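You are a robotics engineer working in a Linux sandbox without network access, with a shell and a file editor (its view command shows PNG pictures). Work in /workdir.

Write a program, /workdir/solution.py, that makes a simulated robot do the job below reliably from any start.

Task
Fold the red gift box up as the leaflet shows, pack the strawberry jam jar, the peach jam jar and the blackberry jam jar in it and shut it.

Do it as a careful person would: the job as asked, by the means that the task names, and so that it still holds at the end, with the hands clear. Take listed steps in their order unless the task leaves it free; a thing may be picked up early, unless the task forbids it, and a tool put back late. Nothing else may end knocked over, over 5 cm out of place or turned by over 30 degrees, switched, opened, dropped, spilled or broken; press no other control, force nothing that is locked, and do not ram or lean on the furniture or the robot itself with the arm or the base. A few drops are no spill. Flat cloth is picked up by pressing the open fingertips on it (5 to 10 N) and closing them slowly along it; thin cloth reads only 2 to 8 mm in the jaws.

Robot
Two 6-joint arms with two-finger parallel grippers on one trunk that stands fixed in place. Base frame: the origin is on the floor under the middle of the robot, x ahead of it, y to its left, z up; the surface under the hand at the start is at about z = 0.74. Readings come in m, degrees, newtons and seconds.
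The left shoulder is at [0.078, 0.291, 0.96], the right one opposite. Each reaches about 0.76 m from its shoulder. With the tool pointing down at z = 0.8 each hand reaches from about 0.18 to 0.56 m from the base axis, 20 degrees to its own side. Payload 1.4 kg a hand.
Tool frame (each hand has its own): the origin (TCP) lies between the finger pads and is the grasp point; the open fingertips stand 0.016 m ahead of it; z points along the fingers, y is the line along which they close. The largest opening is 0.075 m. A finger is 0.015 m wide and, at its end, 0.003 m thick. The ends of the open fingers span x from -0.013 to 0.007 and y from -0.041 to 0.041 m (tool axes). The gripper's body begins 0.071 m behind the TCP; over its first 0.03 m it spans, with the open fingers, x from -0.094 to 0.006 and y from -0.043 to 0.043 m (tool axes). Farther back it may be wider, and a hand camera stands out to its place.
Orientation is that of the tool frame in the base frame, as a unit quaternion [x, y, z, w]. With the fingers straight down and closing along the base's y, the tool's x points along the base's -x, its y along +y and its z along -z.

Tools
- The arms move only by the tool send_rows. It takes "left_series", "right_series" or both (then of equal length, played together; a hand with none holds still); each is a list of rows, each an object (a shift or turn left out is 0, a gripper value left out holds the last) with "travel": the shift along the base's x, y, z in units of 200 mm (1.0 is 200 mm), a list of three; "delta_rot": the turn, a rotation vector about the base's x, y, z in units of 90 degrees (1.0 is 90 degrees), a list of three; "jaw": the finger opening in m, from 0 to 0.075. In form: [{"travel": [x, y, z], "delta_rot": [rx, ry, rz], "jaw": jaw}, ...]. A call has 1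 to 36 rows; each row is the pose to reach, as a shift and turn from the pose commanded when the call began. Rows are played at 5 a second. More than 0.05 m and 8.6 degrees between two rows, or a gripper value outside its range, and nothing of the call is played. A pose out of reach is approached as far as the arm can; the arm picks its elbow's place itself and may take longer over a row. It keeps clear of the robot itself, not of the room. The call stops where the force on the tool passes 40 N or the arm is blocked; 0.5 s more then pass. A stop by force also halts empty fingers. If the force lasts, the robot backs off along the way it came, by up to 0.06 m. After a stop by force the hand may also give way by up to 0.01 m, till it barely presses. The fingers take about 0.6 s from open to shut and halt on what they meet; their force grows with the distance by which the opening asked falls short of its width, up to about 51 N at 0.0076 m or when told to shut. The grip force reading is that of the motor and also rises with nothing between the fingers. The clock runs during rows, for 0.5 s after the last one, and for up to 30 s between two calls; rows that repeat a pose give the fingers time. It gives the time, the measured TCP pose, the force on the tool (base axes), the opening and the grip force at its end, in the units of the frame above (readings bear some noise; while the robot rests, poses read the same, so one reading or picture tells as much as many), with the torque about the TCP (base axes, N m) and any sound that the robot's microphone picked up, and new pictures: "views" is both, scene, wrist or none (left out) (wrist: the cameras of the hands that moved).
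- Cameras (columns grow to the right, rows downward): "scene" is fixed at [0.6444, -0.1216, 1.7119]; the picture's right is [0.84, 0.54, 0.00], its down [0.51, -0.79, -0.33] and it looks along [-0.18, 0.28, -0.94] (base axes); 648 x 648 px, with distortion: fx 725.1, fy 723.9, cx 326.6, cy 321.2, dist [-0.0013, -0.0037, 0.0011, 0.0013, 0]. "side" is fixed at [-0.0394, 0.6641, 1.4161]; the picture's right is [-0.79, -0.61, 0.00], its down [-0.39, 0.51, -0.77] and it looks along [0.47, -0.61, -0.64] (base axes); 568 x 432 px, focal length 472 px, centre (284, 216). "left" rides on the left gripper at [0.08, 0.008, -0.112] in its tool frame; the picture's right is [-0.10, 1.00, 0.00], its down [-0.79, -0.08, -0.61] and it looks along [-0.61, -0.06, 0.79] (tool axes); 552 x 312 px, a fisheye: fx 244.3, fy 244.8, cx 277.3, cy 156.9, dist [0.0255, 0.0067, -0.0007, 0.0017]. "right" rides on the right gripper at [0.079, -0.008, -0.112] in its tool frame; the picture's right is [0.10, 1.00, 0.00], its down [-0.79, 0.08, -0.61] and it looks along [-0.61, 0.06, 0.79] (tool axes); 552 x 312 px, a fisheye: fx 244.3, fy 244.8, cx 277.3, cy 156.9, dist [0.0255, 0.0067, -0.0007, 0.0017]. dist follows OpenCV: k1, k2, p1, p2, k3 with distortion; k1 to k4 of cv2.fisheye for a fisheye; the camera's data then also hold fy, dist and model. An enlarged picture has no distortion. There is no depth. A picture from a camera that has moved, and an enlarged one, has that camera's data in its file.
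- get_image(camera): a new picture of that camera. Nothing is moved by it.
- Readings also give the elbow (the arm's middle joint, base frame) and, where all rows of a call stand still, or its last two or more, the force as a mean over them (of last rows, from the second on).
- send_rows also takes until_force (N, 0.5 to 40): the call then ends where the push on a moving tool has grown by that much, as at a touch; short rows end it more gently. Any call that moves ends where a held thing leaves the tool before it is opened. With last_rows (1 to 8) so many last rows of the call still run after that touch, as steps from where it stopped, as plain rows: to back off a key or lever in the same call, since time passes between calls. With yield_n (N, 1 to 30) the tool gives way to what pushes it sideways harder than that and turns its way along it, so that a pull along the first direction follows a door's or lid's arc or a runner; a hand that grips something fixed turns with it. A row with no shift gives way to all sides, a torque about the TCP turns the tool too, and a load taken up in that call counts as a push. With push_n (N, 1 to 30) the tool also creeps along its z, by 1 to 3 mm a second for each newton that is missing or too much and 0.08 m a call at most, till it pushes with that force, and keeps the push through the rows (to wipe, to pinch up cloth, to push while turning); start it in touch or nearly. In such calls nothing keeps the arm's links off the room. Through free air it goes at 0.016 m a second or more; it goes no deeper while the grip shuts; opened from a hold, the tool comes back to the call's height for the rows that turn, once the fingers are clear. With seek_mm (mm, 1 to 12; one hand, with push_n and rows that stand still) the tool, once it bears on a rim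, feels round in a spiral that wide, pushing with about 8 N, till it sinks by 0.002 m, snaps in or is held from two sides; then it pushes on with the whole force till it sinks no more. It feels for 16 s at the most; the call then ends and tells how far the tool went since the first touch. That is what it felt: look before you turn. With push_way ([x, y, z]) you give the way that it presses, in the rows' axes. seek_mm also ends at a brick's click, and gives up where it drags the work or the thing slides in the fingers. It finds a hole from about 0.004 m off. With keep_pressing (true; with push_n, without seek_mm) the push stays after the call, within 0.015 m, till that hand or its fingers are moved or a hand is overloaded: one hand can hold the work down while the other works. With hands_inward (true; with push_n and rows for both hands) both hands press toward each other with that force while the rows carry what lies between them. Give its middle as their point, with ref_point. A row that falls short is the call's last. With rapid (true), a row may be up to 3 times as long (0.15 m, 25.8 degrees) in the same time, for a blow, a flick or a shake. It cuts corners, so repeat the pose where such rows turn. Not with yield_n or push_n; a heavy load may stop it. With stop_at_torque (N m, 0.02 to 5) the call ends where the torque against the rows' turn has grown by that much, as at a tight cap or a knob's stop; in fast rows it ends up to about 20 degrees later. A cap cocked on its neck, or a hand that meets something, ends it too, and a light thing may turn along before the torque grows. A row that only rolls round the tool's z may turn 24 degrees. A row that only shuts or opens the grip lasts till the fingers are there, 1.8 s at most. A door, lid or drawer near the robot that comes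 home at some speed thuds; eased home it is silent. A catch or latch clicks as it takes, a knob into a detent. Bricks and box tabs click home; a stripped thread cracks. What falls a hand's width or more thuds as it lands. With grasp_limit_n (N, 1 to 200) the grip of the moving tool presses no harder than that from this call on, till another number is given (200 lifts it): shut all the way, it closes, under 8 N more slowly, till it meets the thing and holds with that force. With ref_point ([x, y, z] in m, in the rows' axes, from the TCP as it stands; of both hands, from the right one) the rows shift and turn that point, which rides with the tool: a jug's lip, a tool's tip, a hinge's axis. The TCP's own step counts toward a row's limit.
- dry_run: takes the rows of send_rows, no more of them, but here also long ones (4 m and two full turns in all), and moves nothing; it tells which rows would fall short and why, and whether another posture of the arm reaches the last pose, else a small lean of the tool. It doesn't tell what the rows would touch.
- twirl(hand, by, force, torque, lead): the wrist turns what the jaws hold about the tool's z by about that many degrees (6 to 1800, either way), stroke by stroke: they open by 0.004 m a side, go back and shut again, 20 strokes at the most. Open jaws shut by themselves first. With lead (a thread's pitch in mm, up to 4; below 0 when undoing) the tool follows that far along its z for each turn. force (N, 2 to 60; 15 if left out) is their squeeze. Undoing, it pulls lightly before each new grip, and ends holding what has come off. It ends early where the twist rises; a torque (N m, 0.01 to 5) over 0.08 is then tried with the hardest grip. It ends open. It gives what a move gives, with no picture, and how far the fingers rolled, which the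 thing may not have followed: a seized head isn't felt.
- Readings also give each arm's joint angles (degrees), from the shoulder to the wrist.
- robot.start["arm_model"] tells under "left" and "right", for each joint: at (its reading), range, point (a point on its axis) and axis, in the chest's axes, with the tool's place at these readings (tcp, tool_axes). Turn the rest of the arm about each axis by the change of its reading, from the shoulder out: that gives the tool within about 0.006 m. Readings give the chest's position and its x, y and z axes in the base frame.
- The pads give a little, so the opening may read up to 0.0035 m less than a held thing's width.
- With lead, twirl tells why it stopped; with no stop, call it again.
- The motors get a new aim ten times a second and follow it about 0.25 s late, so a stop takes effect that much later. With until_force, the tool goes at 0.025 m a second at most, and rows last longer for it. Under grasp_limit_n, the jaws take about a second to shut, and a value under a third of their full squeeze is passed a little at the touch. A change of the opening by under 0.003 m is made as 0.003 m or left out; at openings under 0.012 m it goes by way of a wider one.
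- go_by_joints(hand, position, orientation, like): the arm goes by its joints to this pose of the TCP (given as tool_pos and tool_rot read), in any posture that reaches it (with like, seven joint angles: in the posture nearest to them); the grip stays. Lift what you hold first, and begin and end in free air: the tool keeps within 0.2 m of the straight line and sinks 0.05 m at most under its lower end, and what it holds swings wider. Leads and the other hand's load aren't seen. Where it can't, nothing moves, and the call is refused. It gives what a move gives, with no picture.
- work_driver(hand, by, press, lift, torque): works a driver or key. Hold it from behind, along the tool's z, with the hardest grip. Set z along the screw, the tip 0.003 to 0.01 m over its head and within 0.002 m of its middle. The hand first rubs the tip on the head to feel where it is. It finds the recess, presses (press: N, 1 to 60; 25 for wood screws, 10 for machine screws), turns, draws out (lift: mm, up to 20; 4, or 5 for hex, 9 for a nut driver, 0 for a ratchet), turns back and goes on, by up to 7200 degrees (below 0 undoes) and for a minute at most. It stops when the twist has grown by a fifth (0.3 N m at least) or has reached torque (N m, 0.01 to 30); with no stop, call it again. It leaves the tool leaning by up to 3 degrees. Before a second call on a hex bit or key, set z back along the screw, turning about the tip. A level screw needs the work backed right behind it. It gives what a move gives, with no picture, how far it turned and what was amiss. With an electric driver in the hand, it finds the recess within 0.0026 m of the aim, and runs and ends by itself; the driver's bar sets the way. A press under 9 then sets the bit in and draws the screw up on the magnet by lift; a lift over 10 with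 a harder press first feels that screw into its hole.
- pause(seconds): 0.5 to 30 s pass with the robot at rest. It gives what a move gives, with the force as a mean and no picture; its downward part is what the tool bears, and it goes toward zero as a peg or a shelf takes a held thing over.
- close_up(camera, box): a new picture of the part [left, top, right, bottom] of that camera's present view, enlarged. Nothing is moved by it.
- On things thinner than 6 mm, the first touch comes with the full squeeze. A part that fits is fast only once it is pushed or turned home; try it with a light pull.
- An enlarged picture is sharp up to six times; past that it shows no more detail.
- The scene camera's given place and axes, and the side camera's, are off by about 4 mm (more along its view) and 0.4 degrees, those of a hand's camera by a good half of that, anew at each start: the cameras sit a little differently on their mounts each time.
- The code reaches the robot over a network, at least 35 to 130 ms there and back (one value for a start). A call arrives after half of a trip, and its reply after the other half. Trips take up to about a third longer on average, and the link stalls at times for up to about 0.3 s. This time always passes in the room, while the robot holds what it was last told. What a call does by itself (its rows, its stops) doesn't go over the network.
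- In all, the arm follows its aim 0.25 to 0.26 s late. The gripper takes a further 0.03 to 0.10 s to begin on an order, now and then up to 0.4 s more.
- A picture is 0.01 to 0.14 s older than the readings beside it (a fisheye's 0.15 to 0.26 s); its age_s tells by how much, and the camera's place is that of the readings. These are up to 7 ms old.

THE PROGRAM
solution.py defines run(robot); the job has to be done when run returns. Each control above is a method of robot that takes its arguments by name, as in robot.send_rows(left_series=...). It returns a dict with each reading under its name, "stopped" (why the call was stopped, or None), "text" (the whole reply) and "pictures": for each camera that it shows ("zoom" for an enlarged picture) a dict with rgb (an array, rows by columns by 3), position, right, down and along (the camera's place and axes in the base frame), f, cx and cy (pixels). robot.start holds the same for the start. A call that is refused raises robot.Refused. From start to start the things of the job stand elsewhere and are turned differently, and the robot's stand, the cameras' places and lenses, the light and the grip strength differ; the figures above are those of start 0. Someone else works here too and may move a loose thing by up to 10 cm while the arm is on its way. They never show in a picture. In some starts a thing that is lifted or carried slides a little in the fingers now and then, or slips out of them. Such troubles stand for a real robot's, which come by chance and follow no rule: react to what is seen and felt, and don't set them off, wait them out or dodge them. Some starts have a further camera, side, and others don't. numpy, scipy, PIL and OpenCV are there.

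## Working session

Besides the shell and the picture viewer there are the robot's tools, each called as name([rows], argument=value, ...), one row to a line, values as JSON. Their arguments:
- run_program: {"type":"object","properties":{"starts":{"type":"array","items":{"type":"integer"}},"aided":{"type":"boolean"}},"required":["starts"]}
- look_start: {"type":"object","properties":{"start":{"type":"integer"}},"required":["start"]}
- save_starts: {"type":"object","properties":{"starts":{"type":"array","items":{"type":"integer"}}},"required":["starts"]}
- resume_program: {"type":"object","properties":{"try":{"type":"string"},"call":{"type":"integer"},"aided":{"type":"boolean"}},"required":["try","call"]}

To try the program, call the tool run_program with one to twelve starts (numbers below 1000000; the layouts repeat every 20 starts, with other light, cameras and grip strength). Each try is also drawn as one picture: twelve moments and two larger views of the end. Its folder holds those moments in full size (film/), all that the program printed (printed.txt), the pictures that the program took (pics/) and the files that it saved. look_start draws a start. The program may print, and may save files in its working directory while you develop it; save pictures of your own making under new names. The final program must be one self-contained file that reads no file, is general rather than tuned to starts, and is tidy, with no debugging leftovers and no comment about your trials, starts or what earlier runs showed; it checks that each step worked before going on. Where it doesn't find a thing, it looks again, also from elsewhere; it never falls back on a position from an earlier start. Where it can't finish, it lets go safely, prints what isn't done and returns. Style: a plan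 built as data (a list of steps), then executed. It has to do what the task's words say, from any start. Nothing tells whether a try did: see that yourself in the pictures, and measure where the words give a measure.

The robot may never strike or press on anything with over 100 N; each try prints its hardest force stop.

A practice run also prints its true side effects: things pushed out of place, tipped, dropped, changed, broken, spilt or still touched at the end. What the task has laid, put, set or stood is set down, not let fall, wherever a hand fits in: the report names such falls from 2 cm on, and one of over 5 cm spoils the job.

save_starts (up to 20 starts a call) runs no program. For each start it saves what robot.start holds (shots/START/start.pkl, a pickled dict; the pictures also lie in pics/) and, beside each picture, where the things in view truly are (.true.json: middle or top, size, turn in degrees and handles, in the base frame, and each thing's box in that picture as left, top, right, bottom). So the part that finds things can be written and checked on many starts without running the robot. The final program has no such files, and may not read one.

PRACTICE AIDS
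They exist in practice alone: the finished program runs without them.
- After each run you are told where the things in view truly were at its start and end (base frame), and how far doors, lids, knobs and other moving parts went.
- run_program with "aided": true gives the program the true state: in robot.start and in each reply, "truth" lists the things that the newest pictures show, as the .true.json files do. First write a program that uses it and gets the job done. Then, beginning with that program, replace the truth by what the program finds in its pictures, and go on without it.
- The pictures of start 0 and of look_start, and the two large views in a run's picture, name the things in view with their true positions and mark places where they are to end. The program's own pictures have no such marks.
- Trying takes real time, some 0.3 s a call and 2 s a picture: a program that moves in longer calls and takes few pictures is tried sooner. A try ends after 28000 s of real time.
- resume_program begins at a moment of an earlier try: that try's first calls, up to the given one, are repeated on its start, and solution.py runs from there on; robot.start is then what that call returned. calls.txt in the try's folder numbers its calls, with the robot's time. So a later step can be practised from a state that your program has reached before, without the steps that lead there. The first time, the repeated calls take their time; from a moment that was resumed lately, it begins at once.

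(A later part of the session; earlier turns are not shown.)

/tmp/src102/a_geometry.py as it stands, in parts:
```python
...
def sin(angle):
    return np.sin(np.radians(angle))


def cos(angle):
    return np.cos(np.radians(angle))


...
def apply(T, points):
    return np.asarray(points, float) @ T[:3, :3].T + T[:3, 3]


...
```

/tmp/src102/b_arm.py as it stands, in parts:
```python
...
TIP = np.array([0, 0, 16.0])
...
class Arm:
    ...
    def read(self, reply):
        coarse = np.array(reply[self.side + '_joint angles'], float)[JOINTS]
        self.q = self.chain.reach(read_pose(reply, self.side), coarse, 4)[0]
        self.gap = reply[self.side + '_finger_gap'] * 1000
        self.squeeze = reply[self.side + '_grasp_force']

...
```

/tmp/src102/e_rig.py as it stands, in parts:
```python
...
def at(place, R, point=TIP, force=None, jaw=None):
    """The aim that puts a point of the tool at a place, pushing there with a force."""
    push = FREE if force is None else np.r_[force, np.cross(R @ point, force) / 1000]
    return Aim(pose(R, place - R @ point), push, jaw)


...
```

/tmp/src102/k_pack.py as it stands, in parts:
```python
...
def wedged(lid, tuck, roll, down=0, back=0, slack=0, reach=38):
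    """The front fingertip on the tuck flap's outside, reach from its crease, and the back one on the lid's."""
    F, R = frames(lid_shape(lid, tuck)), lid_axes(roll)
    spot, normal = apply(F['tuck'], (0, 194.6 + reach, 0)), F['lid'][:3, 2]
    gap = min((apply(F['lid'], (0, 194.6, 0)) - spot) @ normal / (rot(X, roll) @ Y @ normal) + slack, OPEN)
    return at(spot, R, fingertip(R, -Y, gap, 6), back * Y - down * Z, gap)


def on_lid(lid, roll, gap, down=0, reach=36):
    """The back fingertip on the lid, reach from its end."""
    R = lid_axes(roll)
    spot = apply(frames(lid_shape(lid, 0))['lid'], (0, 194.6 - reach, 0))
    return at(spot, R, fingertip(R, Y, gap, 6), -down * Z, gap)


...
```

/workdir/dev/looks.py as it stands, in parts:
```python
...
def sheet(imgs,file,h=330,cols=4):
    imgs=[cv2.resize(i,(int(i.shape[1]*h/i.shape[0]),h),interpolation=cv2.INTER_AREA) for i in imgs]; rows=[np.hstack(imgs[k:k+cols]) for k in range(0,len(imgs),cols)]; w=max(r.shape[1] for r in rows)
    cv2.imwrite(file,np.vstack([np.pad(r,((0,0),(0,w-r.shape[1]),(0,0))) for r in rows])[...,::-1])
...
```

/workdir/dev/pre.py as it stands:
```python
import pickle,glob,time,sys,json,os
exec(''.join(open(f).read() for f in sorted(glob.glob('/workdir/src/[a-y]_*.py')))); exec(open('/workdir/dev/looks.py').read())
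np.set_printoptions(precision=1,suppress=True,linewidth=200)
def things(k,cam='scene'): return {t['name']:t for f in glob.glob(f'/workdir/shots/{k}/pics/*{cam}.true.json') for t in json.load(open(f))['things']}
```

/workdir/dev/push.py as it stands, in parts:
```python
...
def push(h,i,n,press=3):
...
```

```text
truly, parts that move: red gift box back wall turns from 90 (shut) to 0 (open) degrees: -0 at the start, -0.1 to 138.8 on the way, 91.3 at the end; red gift box left back ear turns from 90 (shut) to 0 (open) degrees: 0 at the start, -1.1 to 167.1 on the way, 89.4 at the end; red gift box lid turns from 90 (shut) to 0 (open) degrees: -0 at the start, -0.9 to 91.5 on the way, 91.2 at the end; red gift box left outer wall turns from 90 (shut) to 0 (open) degrees: -0 at the start, -0.2 to 90.5 on the way, 89.6 at the end; red gift box right back ear turns from 90 (shut) to 0 (open) degrees: 0 at the start, -4.9 to 162.2 on the way, 89.4 at the end; red gift box front wall turns from 90 (shut) to 0 (open) degrees: 0 at the start, 0 to 151 on the way, 89.1 at the end; red gift box left lid wing turns from 90 (shut) to 0 (open) degrees: 0 at the start, -2.8 to 171.9 on the way, 90.1 at the end; red gift box right outer wall turns from 90 (shut) to 0 (open) degrees: -0 at the start, -0.2 to 90.6 on the way, 89.6 at the end
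Could not tuck the lid in: something is in the way of the lid.
The box is folded, packed and shut.

start 309: the program ran to its end; ended at 1206 s after 619 calls; force stops 0; side effects: none; picture: runs/102_start309/film.png
truly, at the start (base frame, m): red gift box middle [0.36, 0.082, 0.741], turned -97.0 degrees; strawberry jam jar middle [0.297, -0.247, 0.761], turned -89.0 degrees; red gift box inside top [0.364, 0.081, 0.743], turned -97.0 degrees; peach jam jar middle [0.372, -0.246, 0.761], turned -89.0 degrees; blackberry jam jar middle [0.447, -0.246, 0.761], turned -89.0 degrees; tasting jar tray middle [0.372, -0.246, 0.746], turned -89.0 degrees; red gift box right front ear middle [0.274, -0.016, 0.741], turned to -0.0 degrees (shut 90.0, open 0.0); red gift box front wall middle [0.285, 0.091, 0.741], turned to 0.0 degrees (shut 90.0, open 0.0); red gift box right outer wall middle [0.345, -0.037, 0.741], turned to -0.0 degrees (shut 90.0, open 0.0); red gift box right inner wall middle [0.338, -0.101, 0.741], turned to -0.0 degrees (shut 90.0, open 0.0); red gift box right wall top middle [0.341, -0.069, 0.741], turned to -0.0 degrees (shut 90.0, open 0.0); red gift box left front ear middle [0.3, 0.198, 0.741], turned to -0.0 degrees (shut 90.0, open 0.0); red gift box right back ear middle [0.42, -0.034, 0.741], turned to 0.0 degrees (shut 90.0, open 0.0); red gift box back wall middle [0.435, 0.073, 0.741], turned to -0.0 degrees (shut 90.0, open 0.0); red gift box left outer wall middle [0.375, 0.201, 0.741], turned to -0.0 degrees (shut 90.0, open 0.0); red gift box left wall top middle [0.379, 0.233, 0.741], turned to -0.0 degrees (shut 90.0, open 0.0)
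truly, at the end (base frame, m): red gift box middle [0.418, 0.145, 0.741], turned -86.0 degrees; strawberry jam jar middle [0.426, 0.095, 0.76], turned -43.0 degrees; red gift box inside top [0.422, 0.145, 0.743], turned -86.0 degrees; peach jam jar middle [0.423, 0.144, 0.76], turned -43.0 degrees; blackberry jam jar middle [0.419, 0.194, 0.76], turned -39.0 degrees; red gift box left lid wing middle [0.433, 0.225, 0.842], turned to 90.0 degrees (shut 90.0, open 0.0); red gift box left wall top middle [0.412, 0.232, 0.8], turned to 82.7 degrees (shut 90.0, open 0.0); red gift box left front ear middle [0.386, 0.23, 0.769], turned to 89.4 degrees (shut 90.0, open 0.0); tasting jar tray middle [0.372, -0.246, 0.746], turned -89.0 degrees; red gift box left outer wall middle [0.411, 0.235, 0.771], turned to 89.6 degrees (shut 90.0, open 0.0); red gift box left inner wall middle [0.412, 0.228, 0.772], turned to 96.6 degrees (shut 90.0, open 0.0); red gift box left back ear middle [0.438, 0.234, 0.769], turned to 89.4 degrees (shut 90.0, open 0.0); washing basket middle [0.6, -0.51, 0.79], turned -90.0 degrees; green t-shirt middle [0.603, -0.501, 0.776], its own corners (two of the hem, then the upper outer ends) [[0.524, -0.505, 0.745], [0.596, -0.497, 0.745], [0.652, -0.599, 0.745], [0.548, -0.424, 0.745]], the middle of its top edge [0.687, -0.524, 0.749], 20% lying open
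truly, parts that move: red gift box right front ear turns from 90 (shut) to 0 (open) degrees: -0 at the start, -36 to 172 on the way, 89.4 at the end; red gift box front wall turns from 90 (shut) to 0 (open) degrees: 0 at the start, -0.1 to 151.9 on the way, 90.3 at the end; red gift box right outer wall turns from 90 (shut) to 0 (open) degrees: -0 at the start, -0.2 to 90.6 on the way, 89.6 at the end; red gift box right inner wall turns from 90 (shut) to 0 (open) degrees: -0 at the start, -0 to 112 on the way, 97.5 at the end; red gift box right wall top turns from 90 (shut) to 0 (open) degrees: -0 at the start, -1.1 to 99.1 on the way, 81.7 at the end; red gift box left front ear turns from 90 (shut) to 0 (open) degrees: -0 at the start, -36 to 172 on the way, 89.4 at the end; red gift box right back ear turns from 90 (shut) to 0 (open) degrees: 0 at the start, -5.2 to 164.2 on the way, 89.4 at the end; red gift box back wall turns from 90 (shut) to 0 (open) degrees: -0 at the start, -0.1 to 138.8 on the way, 91 at the end
Could not take the blackberry jam jar: the right fingers shut to 0.0 mm.
Could not tuck the lid in: something is in the way of the lid.
Could not tuck the lid in: something is in the way of the lid.
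Could not tuck the lid in: something is in the way of the lid.
Could not tuck the lid in: something is in the way of the lid.
Could not tuck the lid in: something is in the way of the lid.
Not done: tuck the lid in; press the lid home; take the hands away and check the box.

start 310: the program ran to its end; ended at 1110 s after 607 calls; force stops 0; side effects: none; picture: runs/102_start310/film.png
truly, at the start (base frame, m): red gift box middle [0.349, 0.135, 0.741], turned -94.0 degrees; strawberry jam jar middle [0.284, -0.252, 0.761], turned -77.0 degrees; red gift box inside top [0.353, 0.135, 0.743], turned -94.0 degrees; peach jam jar middle [0.357, -0.235, 0.761], turned -77.0 degrees; blackberry jam jar middle [0.43, -0.218, 0.761], turned -77.0 degrees; red gift box right front ear middle [0.268, 0.033, 0.741], turned to -0.0 degrees (shut 90.0, open 0.0); tasting jar tray middle [0.357, -0.235, 0.746], turned -77.0 degrees; red gift box right outer wall middle [0.341, 0.015, 0.741], turned to -0.0 degrees (shut 90.0, open 0.0); red gift box front wall middle [0.274, 0.14, 0.741], turned to 0.0 degrees (shut 90.0, open 0.0); red gift box right wall top middle [0.338, -0.017, 0.741], turned to -0.0 degrees (shut 90.0, open 0.0); red gift box right inner wall middle [0.336, -0.049, 0.741], turned to -0.0 degrees (shut 90.0, open 0.0); red gift box right back ear middle [0.415, 0.022, 0.741], turned to 0.0 degrees (shut 90.0, open 0.0); red gift box back wall middle [0.425, 0.13, 0.741], turned to -0.0 degrees (shut 90.0, open 0.0); red gift box left front ear middle [0.283, 0.247, 0.741], turned to -0.0 degrees (shut 90.0, open 0.0); red gift box left outer wall middle [0.358, 0.255, 0.741], turned to -0.0 degrees (shut 90.0, open 0.0);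 red gift box right lid wing middle [0.491, 0.024, 0.741], turned to 0.0 degrees (shut 90.0, open 0.0)
truly, at the end (base frame, m): red gift box middle [0.436, 0.158, 0.741], turned -84.0 degrees; strawberry jam jar middle [0.44, 0.109, 0.76], turned -45.0 degrees; red gift box inside top [0.44, 0.159, 0.743], turned -84.0 degrees; peach jam jar middle [0.436, 0.159, 0.76], turned -25.0 degrees; blackberry jam jar middle [0.429, 0.206, 0.76], turned -27.0 degrees; tasting jar tray middle [0.357, -0.235, 0.746], turned -77.0 degrees; red gift box left lid wing middle [0.449, 0.239, 0.842], turned to 89.8 degrees (shut 90.0, open 0.0); red gift box left wall top middle [0.427, 0.245, 0.8], turned to 81.4 degrees (shut 90.0, open 0.0); red gift box left front ear middle [0.401, 0.242, 0.769], turned to 89.4 degrees (shut 90.0, open 0.0); red gift box left outer wall middle [0.427, 0.249, 0.771], turned to 89.6 degrees (shut 90.0, open 0.0); red gift box left inner wall middle [0.428, 0.242, 0.772], turned to 97.8 degrees (shut 90.0, open 0.0); washing basket middle [0.6, -0.51, 0.79], turned -90.0 degrees; green t-shirt middle [0.603, -0.501, 0.776], its own corners (two of the hem, then the upper outer ends) [[0.524, -0.505, 0.745], [0.596, -0.497, 0.745], [0.652, -0.599, 0.745], [0.548, -0.424, 0.745]], the middle of its top edge [0.687, -0.524, 0.749], 20% lying open; red gift box left back ear middle [0.453, 0.248, 0.769], turned to 89.4 degrees (shut 90.0, open 0.0)
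truly, parts that move: red gift box right front ear turns from 90 (shut) to 0 (open) degrees: -0 at the start, -39.6 to 172 on the way, 89.4 at the end; red gift box right outer wall turns from 90 (shut) to 0 (open) degrees: -0 at the start, -0.2 to 90.5 on the way, 89.5 at the end; red gift box front wall turns from 90 (shut) to 0 (open) degrees: 0 at the start, -0.1 to 152.8 on the way, 90 at the end; red gift box right wall top turns from 90 (shut) to 0 (open) degrees: -0 at the start, -1.9 to 98.9 on the way, 87.4 at the end; red gift box right inner wall turns from 90 (shut) to 0 (open) degrees: -0 at the start, -0 to 106 on the way, 91.9 at the end; red gift box right back ear turns from 90 (shut) to 0 (open) degrees: 0 at the start, -4.7 to 167.2 on the way, 89.4 at the end; red gift box back wall turns from 90 (shut) to 0 (open) degrees: -0 at the start, -0.1 to 138.4 on the way, 90.8 at the end; red gift box left front ear turns from 90 (shut) to 0 (open) degrees: -0 at the start, -39.6 to 172 on the way, 89.4 at the end
Could not tuck the lid in: something is in the way of the lid.
Could not tuck the lid in: something is in the way of the lid.
Could not tuck the lid in: something is in the way of the lid.
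Could not tuck the lid in: something is in the way of the lid.
Could not tuck the lid in: something is in the way of the lid.
Not done: tuck the lid in; press the lid home; take the hands away and check the box.

start 311: the program ran to its end; ended at 1216 s after 628 calls; force stops 0; side effects: none; picture: runs/102_start311/film.png
truly, at the start (base frame, m): red gift box middle [0.285, 0.156, 0.741], turned -94.0 degrees; strawberry jam jar middle [0.234, -0.225, 0.761], turned -99.0 degrees; red gift box inside top [0.289, 0.156, 0.743], turned -94.0 degrees; peach jam jar middle [0.308, -0.237, 0.761], turned -99.0 degrees; blackberry jam jar middle [0.382, -0.249, 0.761], turned -99.0 degrees; red gift box back wall middle [0.36, 0.15, 0.741], turned to -0.0 degrees (shut 90.0, open 0.0); tasting jar tray middle [0.308, -0.237, 0.746], turned -99.0 degrees; red gift box right back ear middle [0.35, 0.043, 0.741], turned to 0.0 degrees (shut 90.0, open 0.0); red gift box right outer wall middle [0.276, 0.036, 0.741], turned to -0.0 degrees (shut 90.0, open 0.0); red gift box right wall top middle [0.273, 0.004, 0.741], turned to -0.0 degrees (shut 90.0, open 0.0); red gift box lid middle [0.434, 0.145, 0.741], turned to -0.0 degrees (shut 90.0, open 0.0); red gift box right lid wing middle [0.426, 0.045, 0.741], turned to 0.0 degrees (shut 90.0, open 0.0); red gift box front wall middle [0.21, 0.162, 0.741], turned to 0.0 degrees (shut 90.0, open 0.0); red gift box right front ear middle [0.203, 0.054, 0.741], turned to -0.0 degrees (shut 90.0, open 0.0); red gift box right inner wall middle [0.271, -0.027, 0.741], turned to -0.0 degrees (shut 90.0, open 0.0); red gift box left back ear middle [0.366, 0.258, 0.741], turned to 0.0 degrees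 (shut 90.0, open 0.0)
truly, at the end (base frame, m): red gift box middle [0.42, 0.144, 0.741], turned -80.0 degrees; strawberry jam jar middle [0.427, 0.095, 0.76], turned -94.0 degrees; red gift box inside top [0.424, 0.145, 0.743], turned -80.0 degrees; peach jam jar middle [0.425, 0.146, 0.76], turned -49.0 degrees; blackberry jam jar middle [0.417, 0.198, 0.76], turned -46.0 degrees; washing basket middle [0.55, -0.51, 0.79], turned -90.0 degrees; green t-shirt middle [0.553, -0.501, 0.776], its own corners (two of the hem, then the upper outer ends) [[0.474, -0.505, 0.745], [0.546, -0.497, 0.745], [0.602, -0.599, 0.745], [0.498, -0.424, 0.745]], the middle of its top edge [0.637, -0.524, 0.749], 20% lying open; tasting jar tray middle [0.308, -0.237, 0.746], turned -99.0 degrees; red gift box left lid wing middle [0.428, 0.227, 0.842], turned to 86.9 degrees (shut 90.0, open 0.0); red gift box left wall top middle [0.405, 0.231, 0.8], turned to 82.5 degrees (shut 90.0, open 0.0); red gift box left front ear middle [0.379, 0.226, 0.769], turned to 89.4 degrees (shut 90.0, open 0.0); red gift box left outer wall middle [0.405, 0.234, 0.771], turned to 89.5 degrees (shut 90.0, open 0.0); red gift box left inner wall middle [0.406, 0.227, 0.772], turned to 96.7 degrees (shut 90.0, open 0.0); red gift box left back ear middle [0.432, 0.235, 0.769], turned to 89.4 degrees (shut 90.0, open 0.0)
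truly, parts that move: red gift box back wall turns from 90 (shut) to 0 (open) degrees: -0 at the start, -0.1 to 137.4 on the way, 89.1 at the end; red gift box right back ear turns from 90 (shut) to 0 (open) degrees: 0 at the start, -3.5 to 168.4 on the way, 89.4 at the end; red gift box right outer wall turns from 90 (shut) to 0 (open) degrees: -0 at the start, -0.2 to 90.6 on the way, 89.6 at the end; red gift box right wall top turns from 90 (shut) to 0 (open) degrees: -0 at the start, -1.8 to 98.9 on the way, 82.3 at the end; red gift box lid turns from 90 (shut) to 0 (open) degrees: -0 at the start, -2.8 to 23.5 on the way, 6.8 at the end; red gift box right lid wing turns from 90 (shut) to 0 (open) degrees: 0 at the start, -0.1 to 172 on the way, 90.4 at the end; red gift box front wall turns from 90 (shut) to 0 (open) degrees: 0 at the start, -0.1 to 153 on the way, 89.3 at the end; red gift box right front ear turns from 90 (shut) to 0 (open) degrees: -0 at the start, -41.1 to 172 on the way, 89.4 at the end
Could not tuck the lid in: something is in the way of the lid.
Could not tuck the lid in: something is in the way of the lid.
Could not tuck the lid in: out of the right arm's reach.
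Could not tuck the lid in: something is in the way of the lid.
Could not tuck the lid in: the box is not as it was left.
Not done: tuck the lid in; press the lid home; take the hands away and check the box.
```

```bash
cd /workdir; sed -n '/## 8 tuck/,/MARK/p' runs/098_start224/log.txt | cut -c1-170;  sed -n '/## 8 tuck/,/MARK/p' runs/098_start231/log.txt | cut -c1-170; sed -n '478,520p' runs/102_start311/calls.txt | tr '\n' ';' | cut -c1-1500
```

```text
## 8 tuck the lid in [424. 160. -81.]
516 987s shut_lid/bend_tuck r(57,3,140) e(-1,-4,-1) g2.2 S54 lid=12 tuck=95
517 990s approach/travel l(-5,29,176) e(2,-1,0) g64.1 front=90
   LOOK 519 [-0.1 -0.5 -0.4] 0.89 wingR:94+7 calls 2
520 992s action/shut_lid l(4,22,142) e(-1,-1,-1) g64.1
521 995s action/shut_lid l(4,14,136) e(-2,2,-1) g43.2 tuck=97 box -1,2,-1,0,0 straw(49,0,38)t0
522 997s shut_lid/let_go r(103,4,145) e(-1,2,-1) g13.7 lid=13 box -0,4,0,0,0
523 1000s shut_lid/stroke l(3,1,101) e(-2,2,-3) g36.4 back=91 lid=31 tuck=132 box -0,4,0,0,0
524 1004s shut_lid/stroke l(3,-16,77) e(-3,9,3) g39.2 lid=63 tuck=123 box -1,2,0,0,0 peach(-2,1,38)t0
525 1007s shut_lid/stroke l(3,-28,70) e(-4,6,-5) g56.5 lid=82 tuck=97 box -2,-0,0,0,0 straw(49,-1,38)t0 black(-52,2,38)t0
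526 1009s shut_lid/stroke l(3,-27,72) e(-4,6,-2) g56.2 lid=92 tuck=88 box -2,-0,0,0,0
527 1011s action/shut_lid l(2,-18,68) e(-4,0,-2) g27.7 peach(-2,2,38)t0
528 1014s shut_lid/press_home l(2,-19,62) e(-4,1,-2) g27.7
529 1017s stand_by/let_go l(6,-17,154) e(0,4,-0) g27.7
530 1020s stand_by/travel l(-214,14,150) e(-2,0,-0) g27.7
   LOOK 532 [ 0.  -0.2 -0.3] 0.92 wingR:94+7 calls 2
MARK  533 1022.3
## 8 tuck the lid in [417. 145. -81.]
565 1048s shut_lid/bend_tuck r(58,3,138) e(-0,-4,-2) g2.0 lid=14 tuck=93 peach(0,1,38)t0
566 1051s approach/travel l(-4,28,177) e(2,-2,1) g64.5 back=91 black(-47,1,38)t0
569 1054s action/shut_lid l(3,21,142) e(-2,0,0) g64.5
570 1056s action/shut_lid l(3,11,135) e(-1,3,-1) g43.8 box 1,2,-0,0,0 straw(46,0,38)t0 black(-47,1,38)t0
571 1058s shut_lid/let_go r(103,2,146) e(1,2,0) g13.6 lid=17 tuck=91 box 1,5,1,0,0 straw(46,-2,38)t0 peach(1,-1,38)t0
   !! {'stopped': 'stopped in row 10 (left hand): the held thing left the tool; the commanded pose is now the measured one', 'stopped in row 10 (left hand)': 'the held th
573 1063s shut_lid/stroke l(0,-16,99) e(-4,-14,-6) g35.0 r(-3,1,-0) lid=51 tuck=105 box 1,5,-0,0,0
573 1063s shut_lid/stroke l(0,-16,99) e(-4,-14,-6) g35.0 r(-3,1,-0) box 1,5,-0,0,0
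574 1067s shut_lid/stroke l(-1,-39,69) e(-2,-6,-6) g41.6 front=91 lid=80 tuck=60 box 4,21,1,0,0 straw(48,-1,38)t0 peach(1,-1,38)t0 black(-46,-0,38)t0
575 1070s shut_lid/stroke l(-3,-49,69) e(-7,0,-6) g57.0 lid=85 tuck=54 box 1,15,-0,0,0 straw(48,-0,38)t0 peach(1,-1,38)t0 black(-47,-1,38)t0
576 1072s shut_lid/stroke l(-2,-47,75) e(-6,1,2) g56.8 lid=86 tuck=44 box 1,15,-0,0,0
577 1074s action/shut_lid l(-4,-35,71) e(-7,-7,2) g27.3 box 1,8,3,0,0 straw(48,0,38)t0 peach(1,1,38)t0 black(-47,2,38)t0
578 1077s shut_lid/press_home l(-3,-37,65) e(-6,-7,1) g27.5 tuck=37 box 1,8,3,0,0
579 1080s stand_by/let_go l(2,-28,154) e(-0,2,-1) g27.5 lid=52 tuck=48 box 1,8,3,0,0
581 1084s stand_by/travel l(-215,10,153) e(-0,-2,3) g27.5 box 1,8,3,0,0
UNFINISHED {'front': 92, 'tuck': 46, 'back': 90, 'lid': 53, 'innerR': 96, 'innerL': 96, 'back earR': 90, 'front earR': 90, 'outerR': 91, 'topR': 85, 'back earL': 90, 'fro
MARK  584 1086.1
## 8 tuck the lid in [426. 146. -78.]
TROUBLE the lid hangs too far forward to be taken shut_lid/bend_tuck/expect
UNFINISHED {'front': 92, 'tuck': 46, 'back': 90, 'lid': 53, 'innerR': 96, 'innerL': 96, 'back earR': 90, 'front earR': 90, 'outerR': 91, 'topR': 85, 'back earL': 90, 'fro
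MARK  589 1087.9
## 8 tuck the lid in [426. 146. -78.]
TROUBLE the lid hangs too far forward to be taken shut_lid/bend_tuck/expect
UNFINISHED {'front': 92, 'tuck': 46, 'back': 90, 'lid': 53, 'innerR': 96, 'innerL': 96, 'back earR': 90, 'front earR': 90, 'outerR': 91, 'topR': 85, 'back earL': 90, 'fro
MARK  594 1089.6
## 8 tuck the lid in [426. 146. -78.]
TROUBLE the lid hangs too far forward to be taken shut_lid/bend_tuck/expect
UNFINISHED {'front': 92, 'tuck': 47, 'back': 90, 'lid': 54, 'innerR': 96, 'innerL': 96, 'back earR': 90, 'front earR': 90, 'outerR': 91, 'topR': 85, 'back earL': 90, 'fro
MARK  599 1091.5
## 8 tuck the lid in [426. 146. -78.]
TROUBLE the lid hangs too far forward to be taken shut_lid/bend_tuck/expect
UNFINISHED {'front': 92, 'tuck': 46, 'back': 90, 'lid': 54, 'innerR': 96, 'innerL': 96, 'back earR': 90, 'front earR': 90, 'outerR': 91, 'topR': 85, 'back earL': 90, 'fro
MARK  604 1093.4
478 945.5 s send_rows;479 947.1 s send_rows;480 949.7 s send_rows;481 951.3 s send_rows;482 954.7 s send_rows;483 954.8 s close_up;484 954.9 s get_image;485 956.5 s send_rows;486 961.4 s send_rows;487 963.0 s send_rows;488 966.3 s send_rows;489 966.4 s close_up;490 966.6 s get_image;491 971.9 s send_rows;492 972.0 s close_up;493 972.2 s get_image;494 974.2 s send_rows;495 975.2 s send_rows;496 976.2 s send_rows;497 977.8 s send_rows;498 980.3 s send_rows;499 981.9 s send_rows;500 983.1 s send_rows;501 984.8 s send_rows;502 986.2 s send_rows;503 988.7 s send_rows;504 988.8 s close_up;505 988.9 s get_image;506 990.5 s send_rows;507 995.4 s send_rows;508 997.0 s send_rows;509 1000.3 s send_rows;510 1000.4 s close_up;511 1000.5 s get_image;512 1006.7 s send_rows;513 1009.8 s send_rows;514 1009.9 s close_up;515 1010.0 s get_image;516 1012.6 s send_rows;517 1015.1 s send_rows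;518 1017.3 s send_rows;519 1020.5 s send_rows;520 1022.0 s send_rows;
```

```bash
cd /workdir; for s in 311 303 308 304 300; do echo $s; python3 - <<E
L=[l.split() for l in open('runs/102_start$s/calls.txt')]
L=[l for l in L if l[0].isdigit()]
out=[]
for a,b in zip(L,L[1:]): out.append({'send_rows':'%.1f'%(float(b[1])-float(a[1])),'close_up':'|%s'%b[0],'get_image':'i'}.get(b[3],b[3]))
print(' '.join(out[-125 if $s not in (303,308) else -55:]))
E
done; cat > /tmp/t4.py <<'E'
exec(open('/workdir/dev/pre.py').read())
fs=sorted(glob.glob('/workdir/runs/102_start311/pics/*_left.png'))[-12:]; print([f[-12:] for f in fs])
sheet([cv2.imread(f)[...,::-1] for f in sorted(glob.glob('/workdir/runs/102_start311/film/*scene*.png'))[-1:]+sorted(glob.glob('/workdir/runs/102_start311/pics/*_zoom.png'))[-15:]],'/tmp/a.png',h=260,cols=6)
print([f[-12:] for f in sorted(glob.glob('/workdir/runs/102_start311/pics/*_zoom.png'))[-15:]])
E
python3 /tmp/t4.py; ls runs/102_start311/film | tail -5
```

```text
311
|504 i 1.6 4.9 1.6 3.3 |510 i 6.2 3.1 |514 i 2.6 2.5 2.2 3.2 1.5 1.6 1.4 |523 i 3.0 |526 i 1.9 1.1 1.6 2.6 1.6 3.5 2.1 |535 i 2.6 2.4 2.1 3.2 4.1 1.3 1.6 1.4 |545 i 2.6 |548 i 2.5 1.5 1.6 1.4 |554 i 10.2 2.4 5.2 |559 i 2.4 1.2 1.0 1.0 1.6 2.7 3.9 1.6 1.5 |570 i 8.7 4.2 |574 i 2.2 1.1 1.1 1.6 2.6 1.7 3.4 3.3 |584 i 2.5 2.5 2.0 3.3 4.1 1.0 2.6 1.3 1.4 1.4 |596 i go_by_joints 1.8 |600 i 1.9 1.4 |604 i 10.1 2.8 go_by_joints 4.4 |610 i 2.2 |613 i 2.3 1.0 1.7 2.6 4.0 1.6 1.4 |622 i 2.1 1.4 |626 i 7.0
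303
i 2.2 1.7 2.6 1.6 6.5 |443 i 1.6 4.9 1.6 3.4 |449 i 5.1 |452 i 2.2 1.0 1.6 2.4 1.7 1.2 2.0 1.4 2.3 |463 i 1.6 4.9 1.6 3.2 |469 i 8.5 3.0 |473 i 2.4 2.5 2.2 3.1 4.1 2.6 2.5 1.9 2.8 3.7 3.0 |486 i 4.4 8.0 2.8 |491
308
1.3 1.6 1.4 2.5 |467 i 1.6 4.9 1.6 3.3 |473 i 8.5 3.1 |477 i 2.5 1.0 2.5 2.2 3.0 4.1 1.2 1.7 1.4 |488 i 2.4 |491 i 2.5 1.7 2.6 1.6 3.5 3.5 |499 i 2.5 2.5 2.0 3.1 3.9 2.4 2.5 1.9 2.9 3.7 3.4 |512 i 3.9 8.0 3.0 |517
304
|511 i go_by_joints 7.8 3.3 4.8 |517 i 2.1 1.0 1.5 2.6 3.9 2.3 1.4 |526 i 8.3 2.8 |530 i 2.2 1.6 2.6 1.5 3.4 3.5 |538 i 2.3 2.4 2.0 3.2 4.0 1.2 1.5 1.4 |548 i 2.9 |551 i 2.2 0.9 1.0 1.6 2.5 1.6 3.4 3.6 |561 i 2.5 2.4 2.0 3.2 3.8 1.4 1.5 1.4 |571 i 2.8 |574 i 2.0 1.5 1.4 |579 i 11.7 3.4 4.9 |584 i 2.2 1.1 1.0 1.5 3.0 3.9 1.9 1.4 |594 i i |597 i 8.4 3.5 |601 i i |604 i 3.6 i |608 i 2.0 1.0 1.5 2.4 1.6 3.4 2.8 |617 i 2.5 2.4 1.9 3.0 3.9 1.1 1.6 1.3 |627 i 2.8 1.3 |631 i 6.3 8.0 3.8
300
1.0 1.6 2.4 1.6 1.3 1.6 1.4 2.4 |459 i 1.7 4.8 1.7 3.2 |465 i 8.4 2.9 |469 i 2.4 2.5 2.2 3.0 1.4 2.0 1.5 |478 i 2.1 |481 i 3.3 1.0 1.6 2.6 1.6 3.5 2.8 |490 i 2.5 2.4 2.0 3.3 1.4 1.6 1.4 |499 i 2.7 |502 i 2.0 1.0 1.6 2.6 1.6 3.5 2.6 |511 i 2.5 2.5 2.3 3.7 1.5 1.6 1.4 |520 i 3.1 |523 i 2.1 1.0 1.6 2.6 1.6 3.5 2.7 |532 i 2.4 2.5 2.0 3.3 1.4 1.6 1.4 |541 i 3.0 |544 i 2.0 1.0 1.7 2.3 1.6 3.5 3.2 |553 i 2.8 |556 i 11.3 2.8 4.6 |561 i 2.3 1.6 2.4 3.9 2.0 1.4 |569 i 2.0 1.4 |573 i 6.9
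['563_left.png', '573_left.png', '585_left.png', '595_left.png', '610_left.png', '621_left.png', '635_left.png', '648_left.png', '662_left.png', '665_left.png', '675_left.png', '679_left.png']
['584_zoom.png', '594_zoom.png', '597_zoom.png', '603_zoom.png', '609_zoom.png', '620_zoom.png', '624_zoom.png', '634_zoom.png', '647_zoom.png', '651_zoom.png', '655_zoom.png', '661_zoom.png', '664_zoom.png', '674_zoom.png', '678_zoom.png']
07_571s.png
08_746s.png
09_922s.png
10_1083s.png
11_1216s.png
```

View /tmp/a.png

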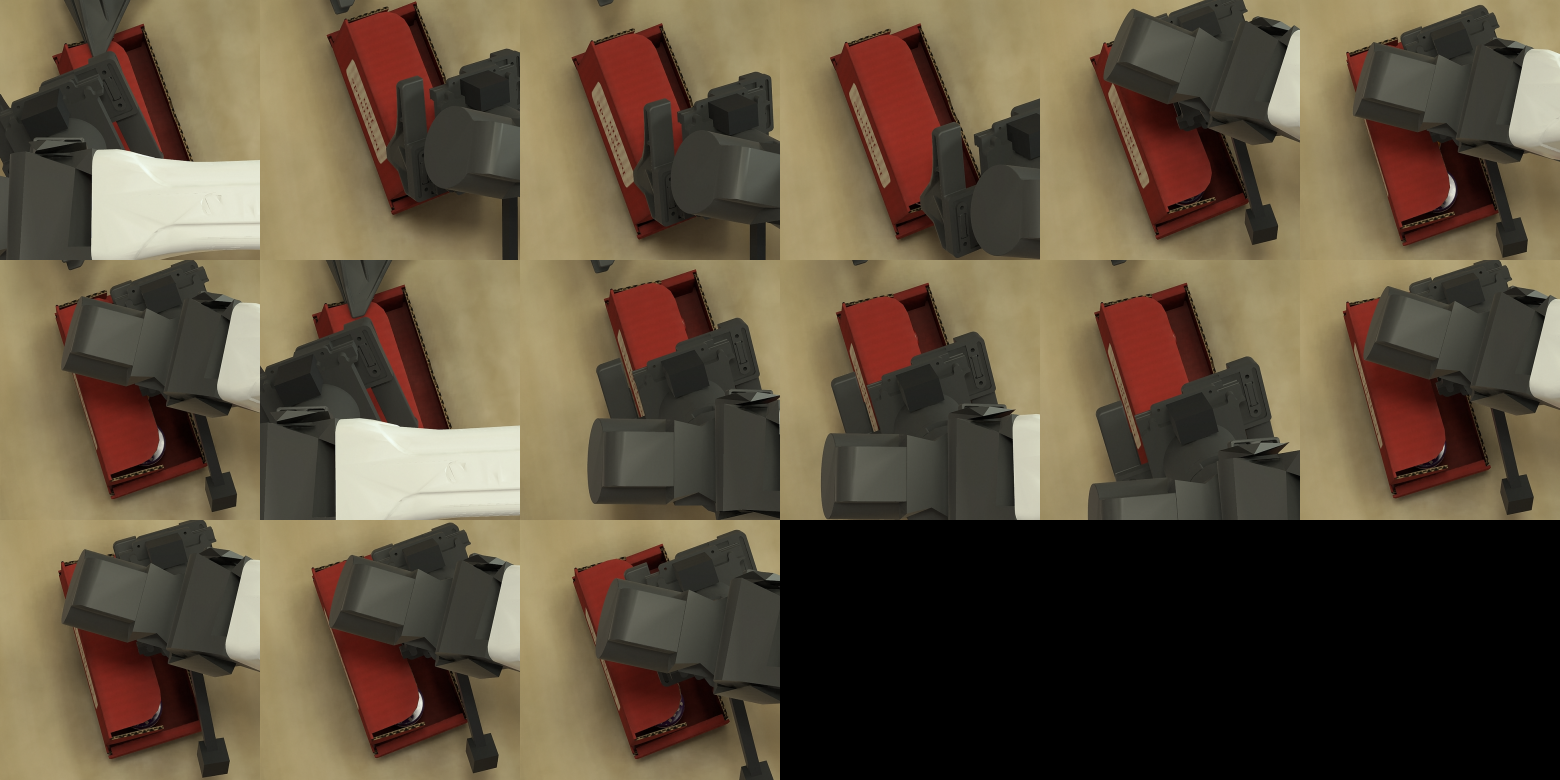

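```bash
cd /workdir; cat > dev/wedge2d.py <<'E'
exec(open('/workdir/dev/pre.py').read())
np.set_printoptions(precision=1,suppress=True,linewidth=170)
def flat(aim):
    p=apply(aim.T,TIP+[6,0,0]); y=aim.T[:3,1]*np.sign(aim.T[1,1]); return np.array([p[1],p[2],np.degrees(np.arctan2(y[2],y[1])),aim.jaw,aim.push[1],aim.push[2]])
def sample_params(n,seed=0,mu=(0.6,1.0),M=(150,200),c=.8,mub=(0.35,0.6),fy=0):
    r=np.random.default_rng(seed); U=lambda a,b:r.uniform(a,b,n)
    return dict(mu=U(*mu),M=U(*M),c=c,mub=U(*mub),ey=r.normal(0,1.5,n),ez=r.normal(0,1.5,n),fy=r.normal(fy,.25,n),fz=r.normal(0,1,n),gap=U(0,1.5))
def moment(P,x,xmax,width):
    top=P['M']*width*(P['c']+(1-P['c'])*xmax/100)*np.minimum(xmax/12,1); rest=np.maximum(0,.58*(xmax-14)); return top*(x-rest)/(xmax-rest)
def simulate(strokes,P,feedback,steps=10):
    """feedback(k, ey, ez, shift) -> the y shift for the stroke after k"""
    n=len(P['mu']); d=np.radians
    a=np.full(n,13.); t=np.full(n,96.); b=np.zeros(n); amax=a.copy(); tmax=t.copy()
    cmd=np.tile(flat(strokes[0][0])[:,None],n); off=np.array([P['ey'],P['ez']*0]); h=cmd[:2]+off+[[3],[0]]; slip=[None,None]; way=np.array([0*a,0*a-1]); out=[]; cross=np.full(n,np.nan); back=np.zeros(n)
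    for si,aims in enumerate(strokes):
        for aim in aims:
            goal=np.tile(flat(aim)[:,None],n); goal[0]+=back; start=cmd.copy()
            rows=int(max(np.ceil(norm(goal[:2,0]-start[:2,0])/4),np.ceil(abs(goal[2,0]-start[2,0])/3),3)); N=rows*steps*4
            if norm(goal[:2,0]-start[:2,0])>1: way=np.clip((goal[:2]-start[:2])/3,-1,1)
            for k in range(1,N+(121 if aim is aims[-1] else 1)):
                cmd=start+(goal-start)*min(k/N,1); dev=h-cmd[:2]-off
                rho=d(cmd[2])+dev[0]*0.004; e=np.array([np.cos(rho),np.sin(rho)]); g=cmd[3]+P['gap']
                ul=np.array([-np.sin(d(a)),np.cos(d(a))]); nl=np.array([ul[1],-ul[0]]); ut=np.array([-np.sin(d(a+t)),np.cos(d(a+t))]); nt=np.array([ut[1],-ut[0]])
                H=np.array([46.6+b,59.3+0*b]); K=H+90.2*ul; F=[]; pts=[h-e*g/2,h+e*g/2]
                for j,(p,u,nn) in enumerate(((pts[0],ut,nt),(pts[1],ul,nl))):
                    s=((p-K)*u).sum(0); pen=1.5-((p-K)*nn).sum(0); Nn=4*np.maximum(pen,0)*((s>0)&(s<52) if j==0 else 1)
                    if slip[j] is None: slip[j]=s.copy()
                    T=np.clip(4*(s-slip[j]),-P['mu']*Nn,P['mu']*Nn); slip[j]=s-T/4; F.append(-Nn*nn+T*u)
                    if j==0: r1=s
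                    else: d2=-s
                cr=lambda r,f:r[0]*f[1]-r[1]*f[0]
                amax=np.maximum(amax,a); tmax=np.maximum(tmax,t)
                Qt=cr(pts[0]-K,F[0])-moment(P,t,tmax,1); Qa=cr(pts[0]-H,F[0])+cr(pts[1]-H,F[1])-moment(P,a,amax,1.07)
                Ft=F[0]+F[1]
                dphi=np.degrees(Qt/38**2)*.05; da=np.degrees((Qa-Qt)/90**2)*.05
                a=a+da; t=t+dphi-da
                lim=P['mub']*np.maximum(3.5-Ft[1],0); b=b+.05*(Ft[0]-np.clip(Ft[0],-lim,lim))
                c=np.interp(cmd[2],[-12,3,27],[.4,2.4,4.5]); czz=np.interp(cmd[2],[3,27],[3.2,5.2]); cyy=np.interp(cmd[2],[3,27],[7.8,6.8]); det=cyy*czz-c*c
                fr=np.array([[1.3],[3.]]); Q=-Ft+cmd[4:]+np.array([P['fy'],P['fz']])+fr*way-np.array([czz*dev[0]-c*dev[1],cyy*dev[1]-c*dev[0]])/det
                h=h+.05*(Q-np.clip(Q,-fr,fr))+(goal[:2]-start[:2])/N*(k<=N)*.7
                tip=K+50.6*ut; cross=np.where(np.isnan(cross)&(tip[1]<59.5),tip[0]-b+43.6,cross)
        out.append(np.array([a,t,dev[0]+back,dev[1],b,r1,d2]))
        back=feedback(si,dev[0]+back,dev[1],back)
    return out,cross
old_feedback=lambda k,ey,ez,back:np.clip(-ey-2,-3,8)*(k==1)
def show(name,strokes,P,feedback=old_feedback,at=(1,2)):
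    out,cross=simulate(strokes,P,feedback); bad=~(cross>0); p=lambda v:'%d/%d/%d'%tuple(np.percentile(v,[5,50,95]).round())
    print(name,'out %.0f%% stuck %.0f%%'%(100*(cross<=0).mean(),100*(out[-1][0]<55).mean()),*(f'| {k}: '+' '.join(f'{w} {p(v)}' for w,v in zip(('lid','tuck','ey','ez','b','r1') if k==at[0] else ('lid','tuck','ey'),out[k])) for k in at))
    return out,cross
def S(d0=5,d1=(6.5,7,7),b0=0,b1=(0,0,.5),d2=(5.5,5,5),b2=(1,1.2,1.2),r=(-12,-10,-4,3),l=(16,24,32),t=(110,121,129),reach=38):
    return [[wedged(13,96,r[0],d0,b0,reach=reach)],[wedged(l[i],t[i],r[i+1],d1[i],b1[i],reach=reach) for i in range(3)],[wedged(44,129,15,d2[0],b2[0]),wedged(55,129,27,d2[1],b2[1]),wedged(62,122,26,d2[2],b2[2],reach=36),on_lid(70,20,40,5,reach=40)]]
OLD=S(); NEW=S(6.5,(8,8,8),1.2,(1.6,1.6,1.6),(6,5,5),(1.5,1.3,1.2))
if __name__=='__main__':
    for mu in ((.4,.6),(.6,.9)):
        for M in ((100,130),(150,190)):
            for c in (.6,1):
                P=sample_params(60,mu=mu,M=M,c=c); print(mu,M,c); show(' old',OLD,P); show(' new',NEW,P)
E
time python3 dev/wedge2d.py
```

```text
(0.4, 0.6) (100, 130) 0.6
 old out 0% stuck 0% | 1: lid 30/34/36 tuck 123/126/131 ey -6/-2/2 ez -5/-3/1 b 0/0/0 r1 37/39/43 | 2: lid 62/67/72 tuck 108/113/118 ey -1/1/3
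 new out 0% stuck 0% | 1: lid 28/30/32 tuck 131/133/136 ey 2/4/5 ez -8/-6/-2 b 0/0/0 r1 43/45/47 | 2: lid 59/63/66 tuck 115/120/124 ey 4/5/6
(0.4, 0.6) (100, 130) 1
 old out 0% stuck 0% | 1: lid 27/30/32 tuck 127/130/133 ey 0/3/4 ez -4/-2/1 b 0/0/0 r1 40/43/45 | 2: lid 58/62/67 tuck 113/118/122 ey 2/4/6
 new out 0% stuck 2% | 1: lid 26/28/31 tuck 131/134/137 ey 4/5/6 ez -8/-5/-1 b 0/0/0 r1 44/46/49 | 2: lid 56/60/63 tuck 119/123/127 ey 4/7/8
(0.4, 0.6) (150, 190) 0.6
 old out 0% stuck 0% | 1: lid 32/35/39 tuck 112/118/123 ey -12/-6/-1 ez -1/1/4 b 0/0/0 r1 32/36/38 | 2: lid 62/70/77 tuck 93/104/115 ey -6/-2/1
 new out 0% stuck 0% | 1: lid 28/31/33 tuck 125/128/132 ey -2/1/4 ez -5/-2/2 b 0/0/0 r1 39/42/44 | 2: lid 58/64/67 tuck 107/113/118 ey 0/2/4
(0.4, 0.6) (150, 190) 1
 old out 0% stuck 3% | 1: lid 27/30/34 tuck 121/124/129 ey -6/0/4 ez -1/1/5 b 0/0/0 r1 37/40/43 | 2: lid 56/62/68 tuck 106/113/119 ey -2/2/5
 new out 0% stuck 17% | 1: lid 24/27/29 tuck 128/131/134 ey 3/4/5 ez -4/-2/2 b 0/0/0 r1 43/44/47 | 2: lid 54/58/61 tuck 116/120/123 ey 5/6/7
(0.6, 0.9) (100, 130) 0.6
 old out 0% stuck 0% | 1: lid 32/35/39 tuck 117/121/128 ey -9/-4/0 ez -3/-1/2 b 0/0/0 r1 34/37/39 | 2: lid 63/70/77 tuck 96/107/117 ey -5/-2/2
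 new out 0% stuck 0% | 1: lid 29/32/34 tuck 128/130/134 ey -1/1/4 ez -7/-4/-1 b 0/0/0 r1 40/42/45 | 2: lid 60/64/67 tuck 113/117/122 ey 2/4/6
(0.6, 0.9) (100, 130) 1
 old out 0% stuck 0% | 1: lid 28/32/34 tuck 122/126/131 ey -4/-1/3 ez -3/-1/2 b 0/0/0 r1 38/40/43 | 2: lid 59/65/70 tuck 107/113/120 ey -1/2/5
 new out 0% stuck 2% | 1: lid 26/29/32 tuck 130/133/136 ey 2/4/5 ez -7/-4/-1 b 0/0/0 r1 43/44/47 | 2: lid 56/61/64 tuck 117/121/125 ey 5/6/8
(0.6, 0.9) (150, 190) 0.6
 old out 0% stuck 0% | 1: lid 31/35/39 tuck 107/112/118 ey -15/-8/-3 ez 1/3/7 b 0/0/0 r1 31/34/37 | 2: lid 64/71/79 tuck 82/98/112 ey -8/-4/1
 new out 0% stuck 0% | 1: lid 29/33/37 tuck 120/123/129 ey -7/-3/1 ez -3/-1/2 b 0/0/0 r1 35/38/42 | 2: lid 60/66/70 tuck 103/107/115 ey -4/-1/2
(0.6, 0.9) (150, 190) 1
 old out 0% stuck 2% | 1: lid 29/32/36 tuck 115/119/126 ey -9/-3/1 ez 1/2/5 b 0/0/0 r1 34/37/40 | 2: lid 57/66/73 tuck 95/105/116 ey -6/-2/3
 new out 0% stuck 10% | 1: lid 26/29/31 tuck 126/129/132 ey 0/3/5 ez -3/-1/2 b 0/0/0 r1 40/43/45 | 2: lid 54/59/64 tuck 111/117/122 ey 2/4/7
real	0m4.211s
user	0m4.203s
sys	0m0.086s
```

```bash
cd /workdir; diff /tmp/src98/k_pack.py src/k_pack.py; diff -rq /tmp/src98 src
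```

```text
216c216
<     job.move(hand, [over(slack=22, down=2), over(down=5)], speed=5)
---
>     job.move(hand, [over(slack=22, down=2), over(down=6.5, back=1.2)], speed=5)
219,220c219,220
<     pushed_off = stroke(wedged(16, 110, -10, 6.5), wedged(24, 121, -4, 7), wedged(32, 129, 3, 7, 0.5))
<     stroke(wedged(44, 129, 15, 5.5, 1), wedged(55, 129, 27, 5, 1.2), wedged(62, 122, 26, 5, 1.2, reach=36),
---
>     pushed_off = stroke(wedged(16, 110, -10, 8, 1.6), wedged(24, 121, -4, 8, 1.6), wedged(32, 129, 3, 8, 1.6))
>     stroke(wedged(44, 129, 15, 6, 1.5), wedged(55, 129, 27, 5, 1.3), wedged(62, 122, 26, 5, 1.2, reach=36),
Files /tmp/src98/g_job.py and src/g_job.py differ
Files /tmp/src98/h_survey.py and src/h_survey.py differ
Files /tmp/src98/i_walls.py and src/i_walls.py differ
Files /tmp/src98/k_pack.py and src/k_pack.py differ
Files /tmp/src98/y_plan.py and src/y_plan.py differ
```

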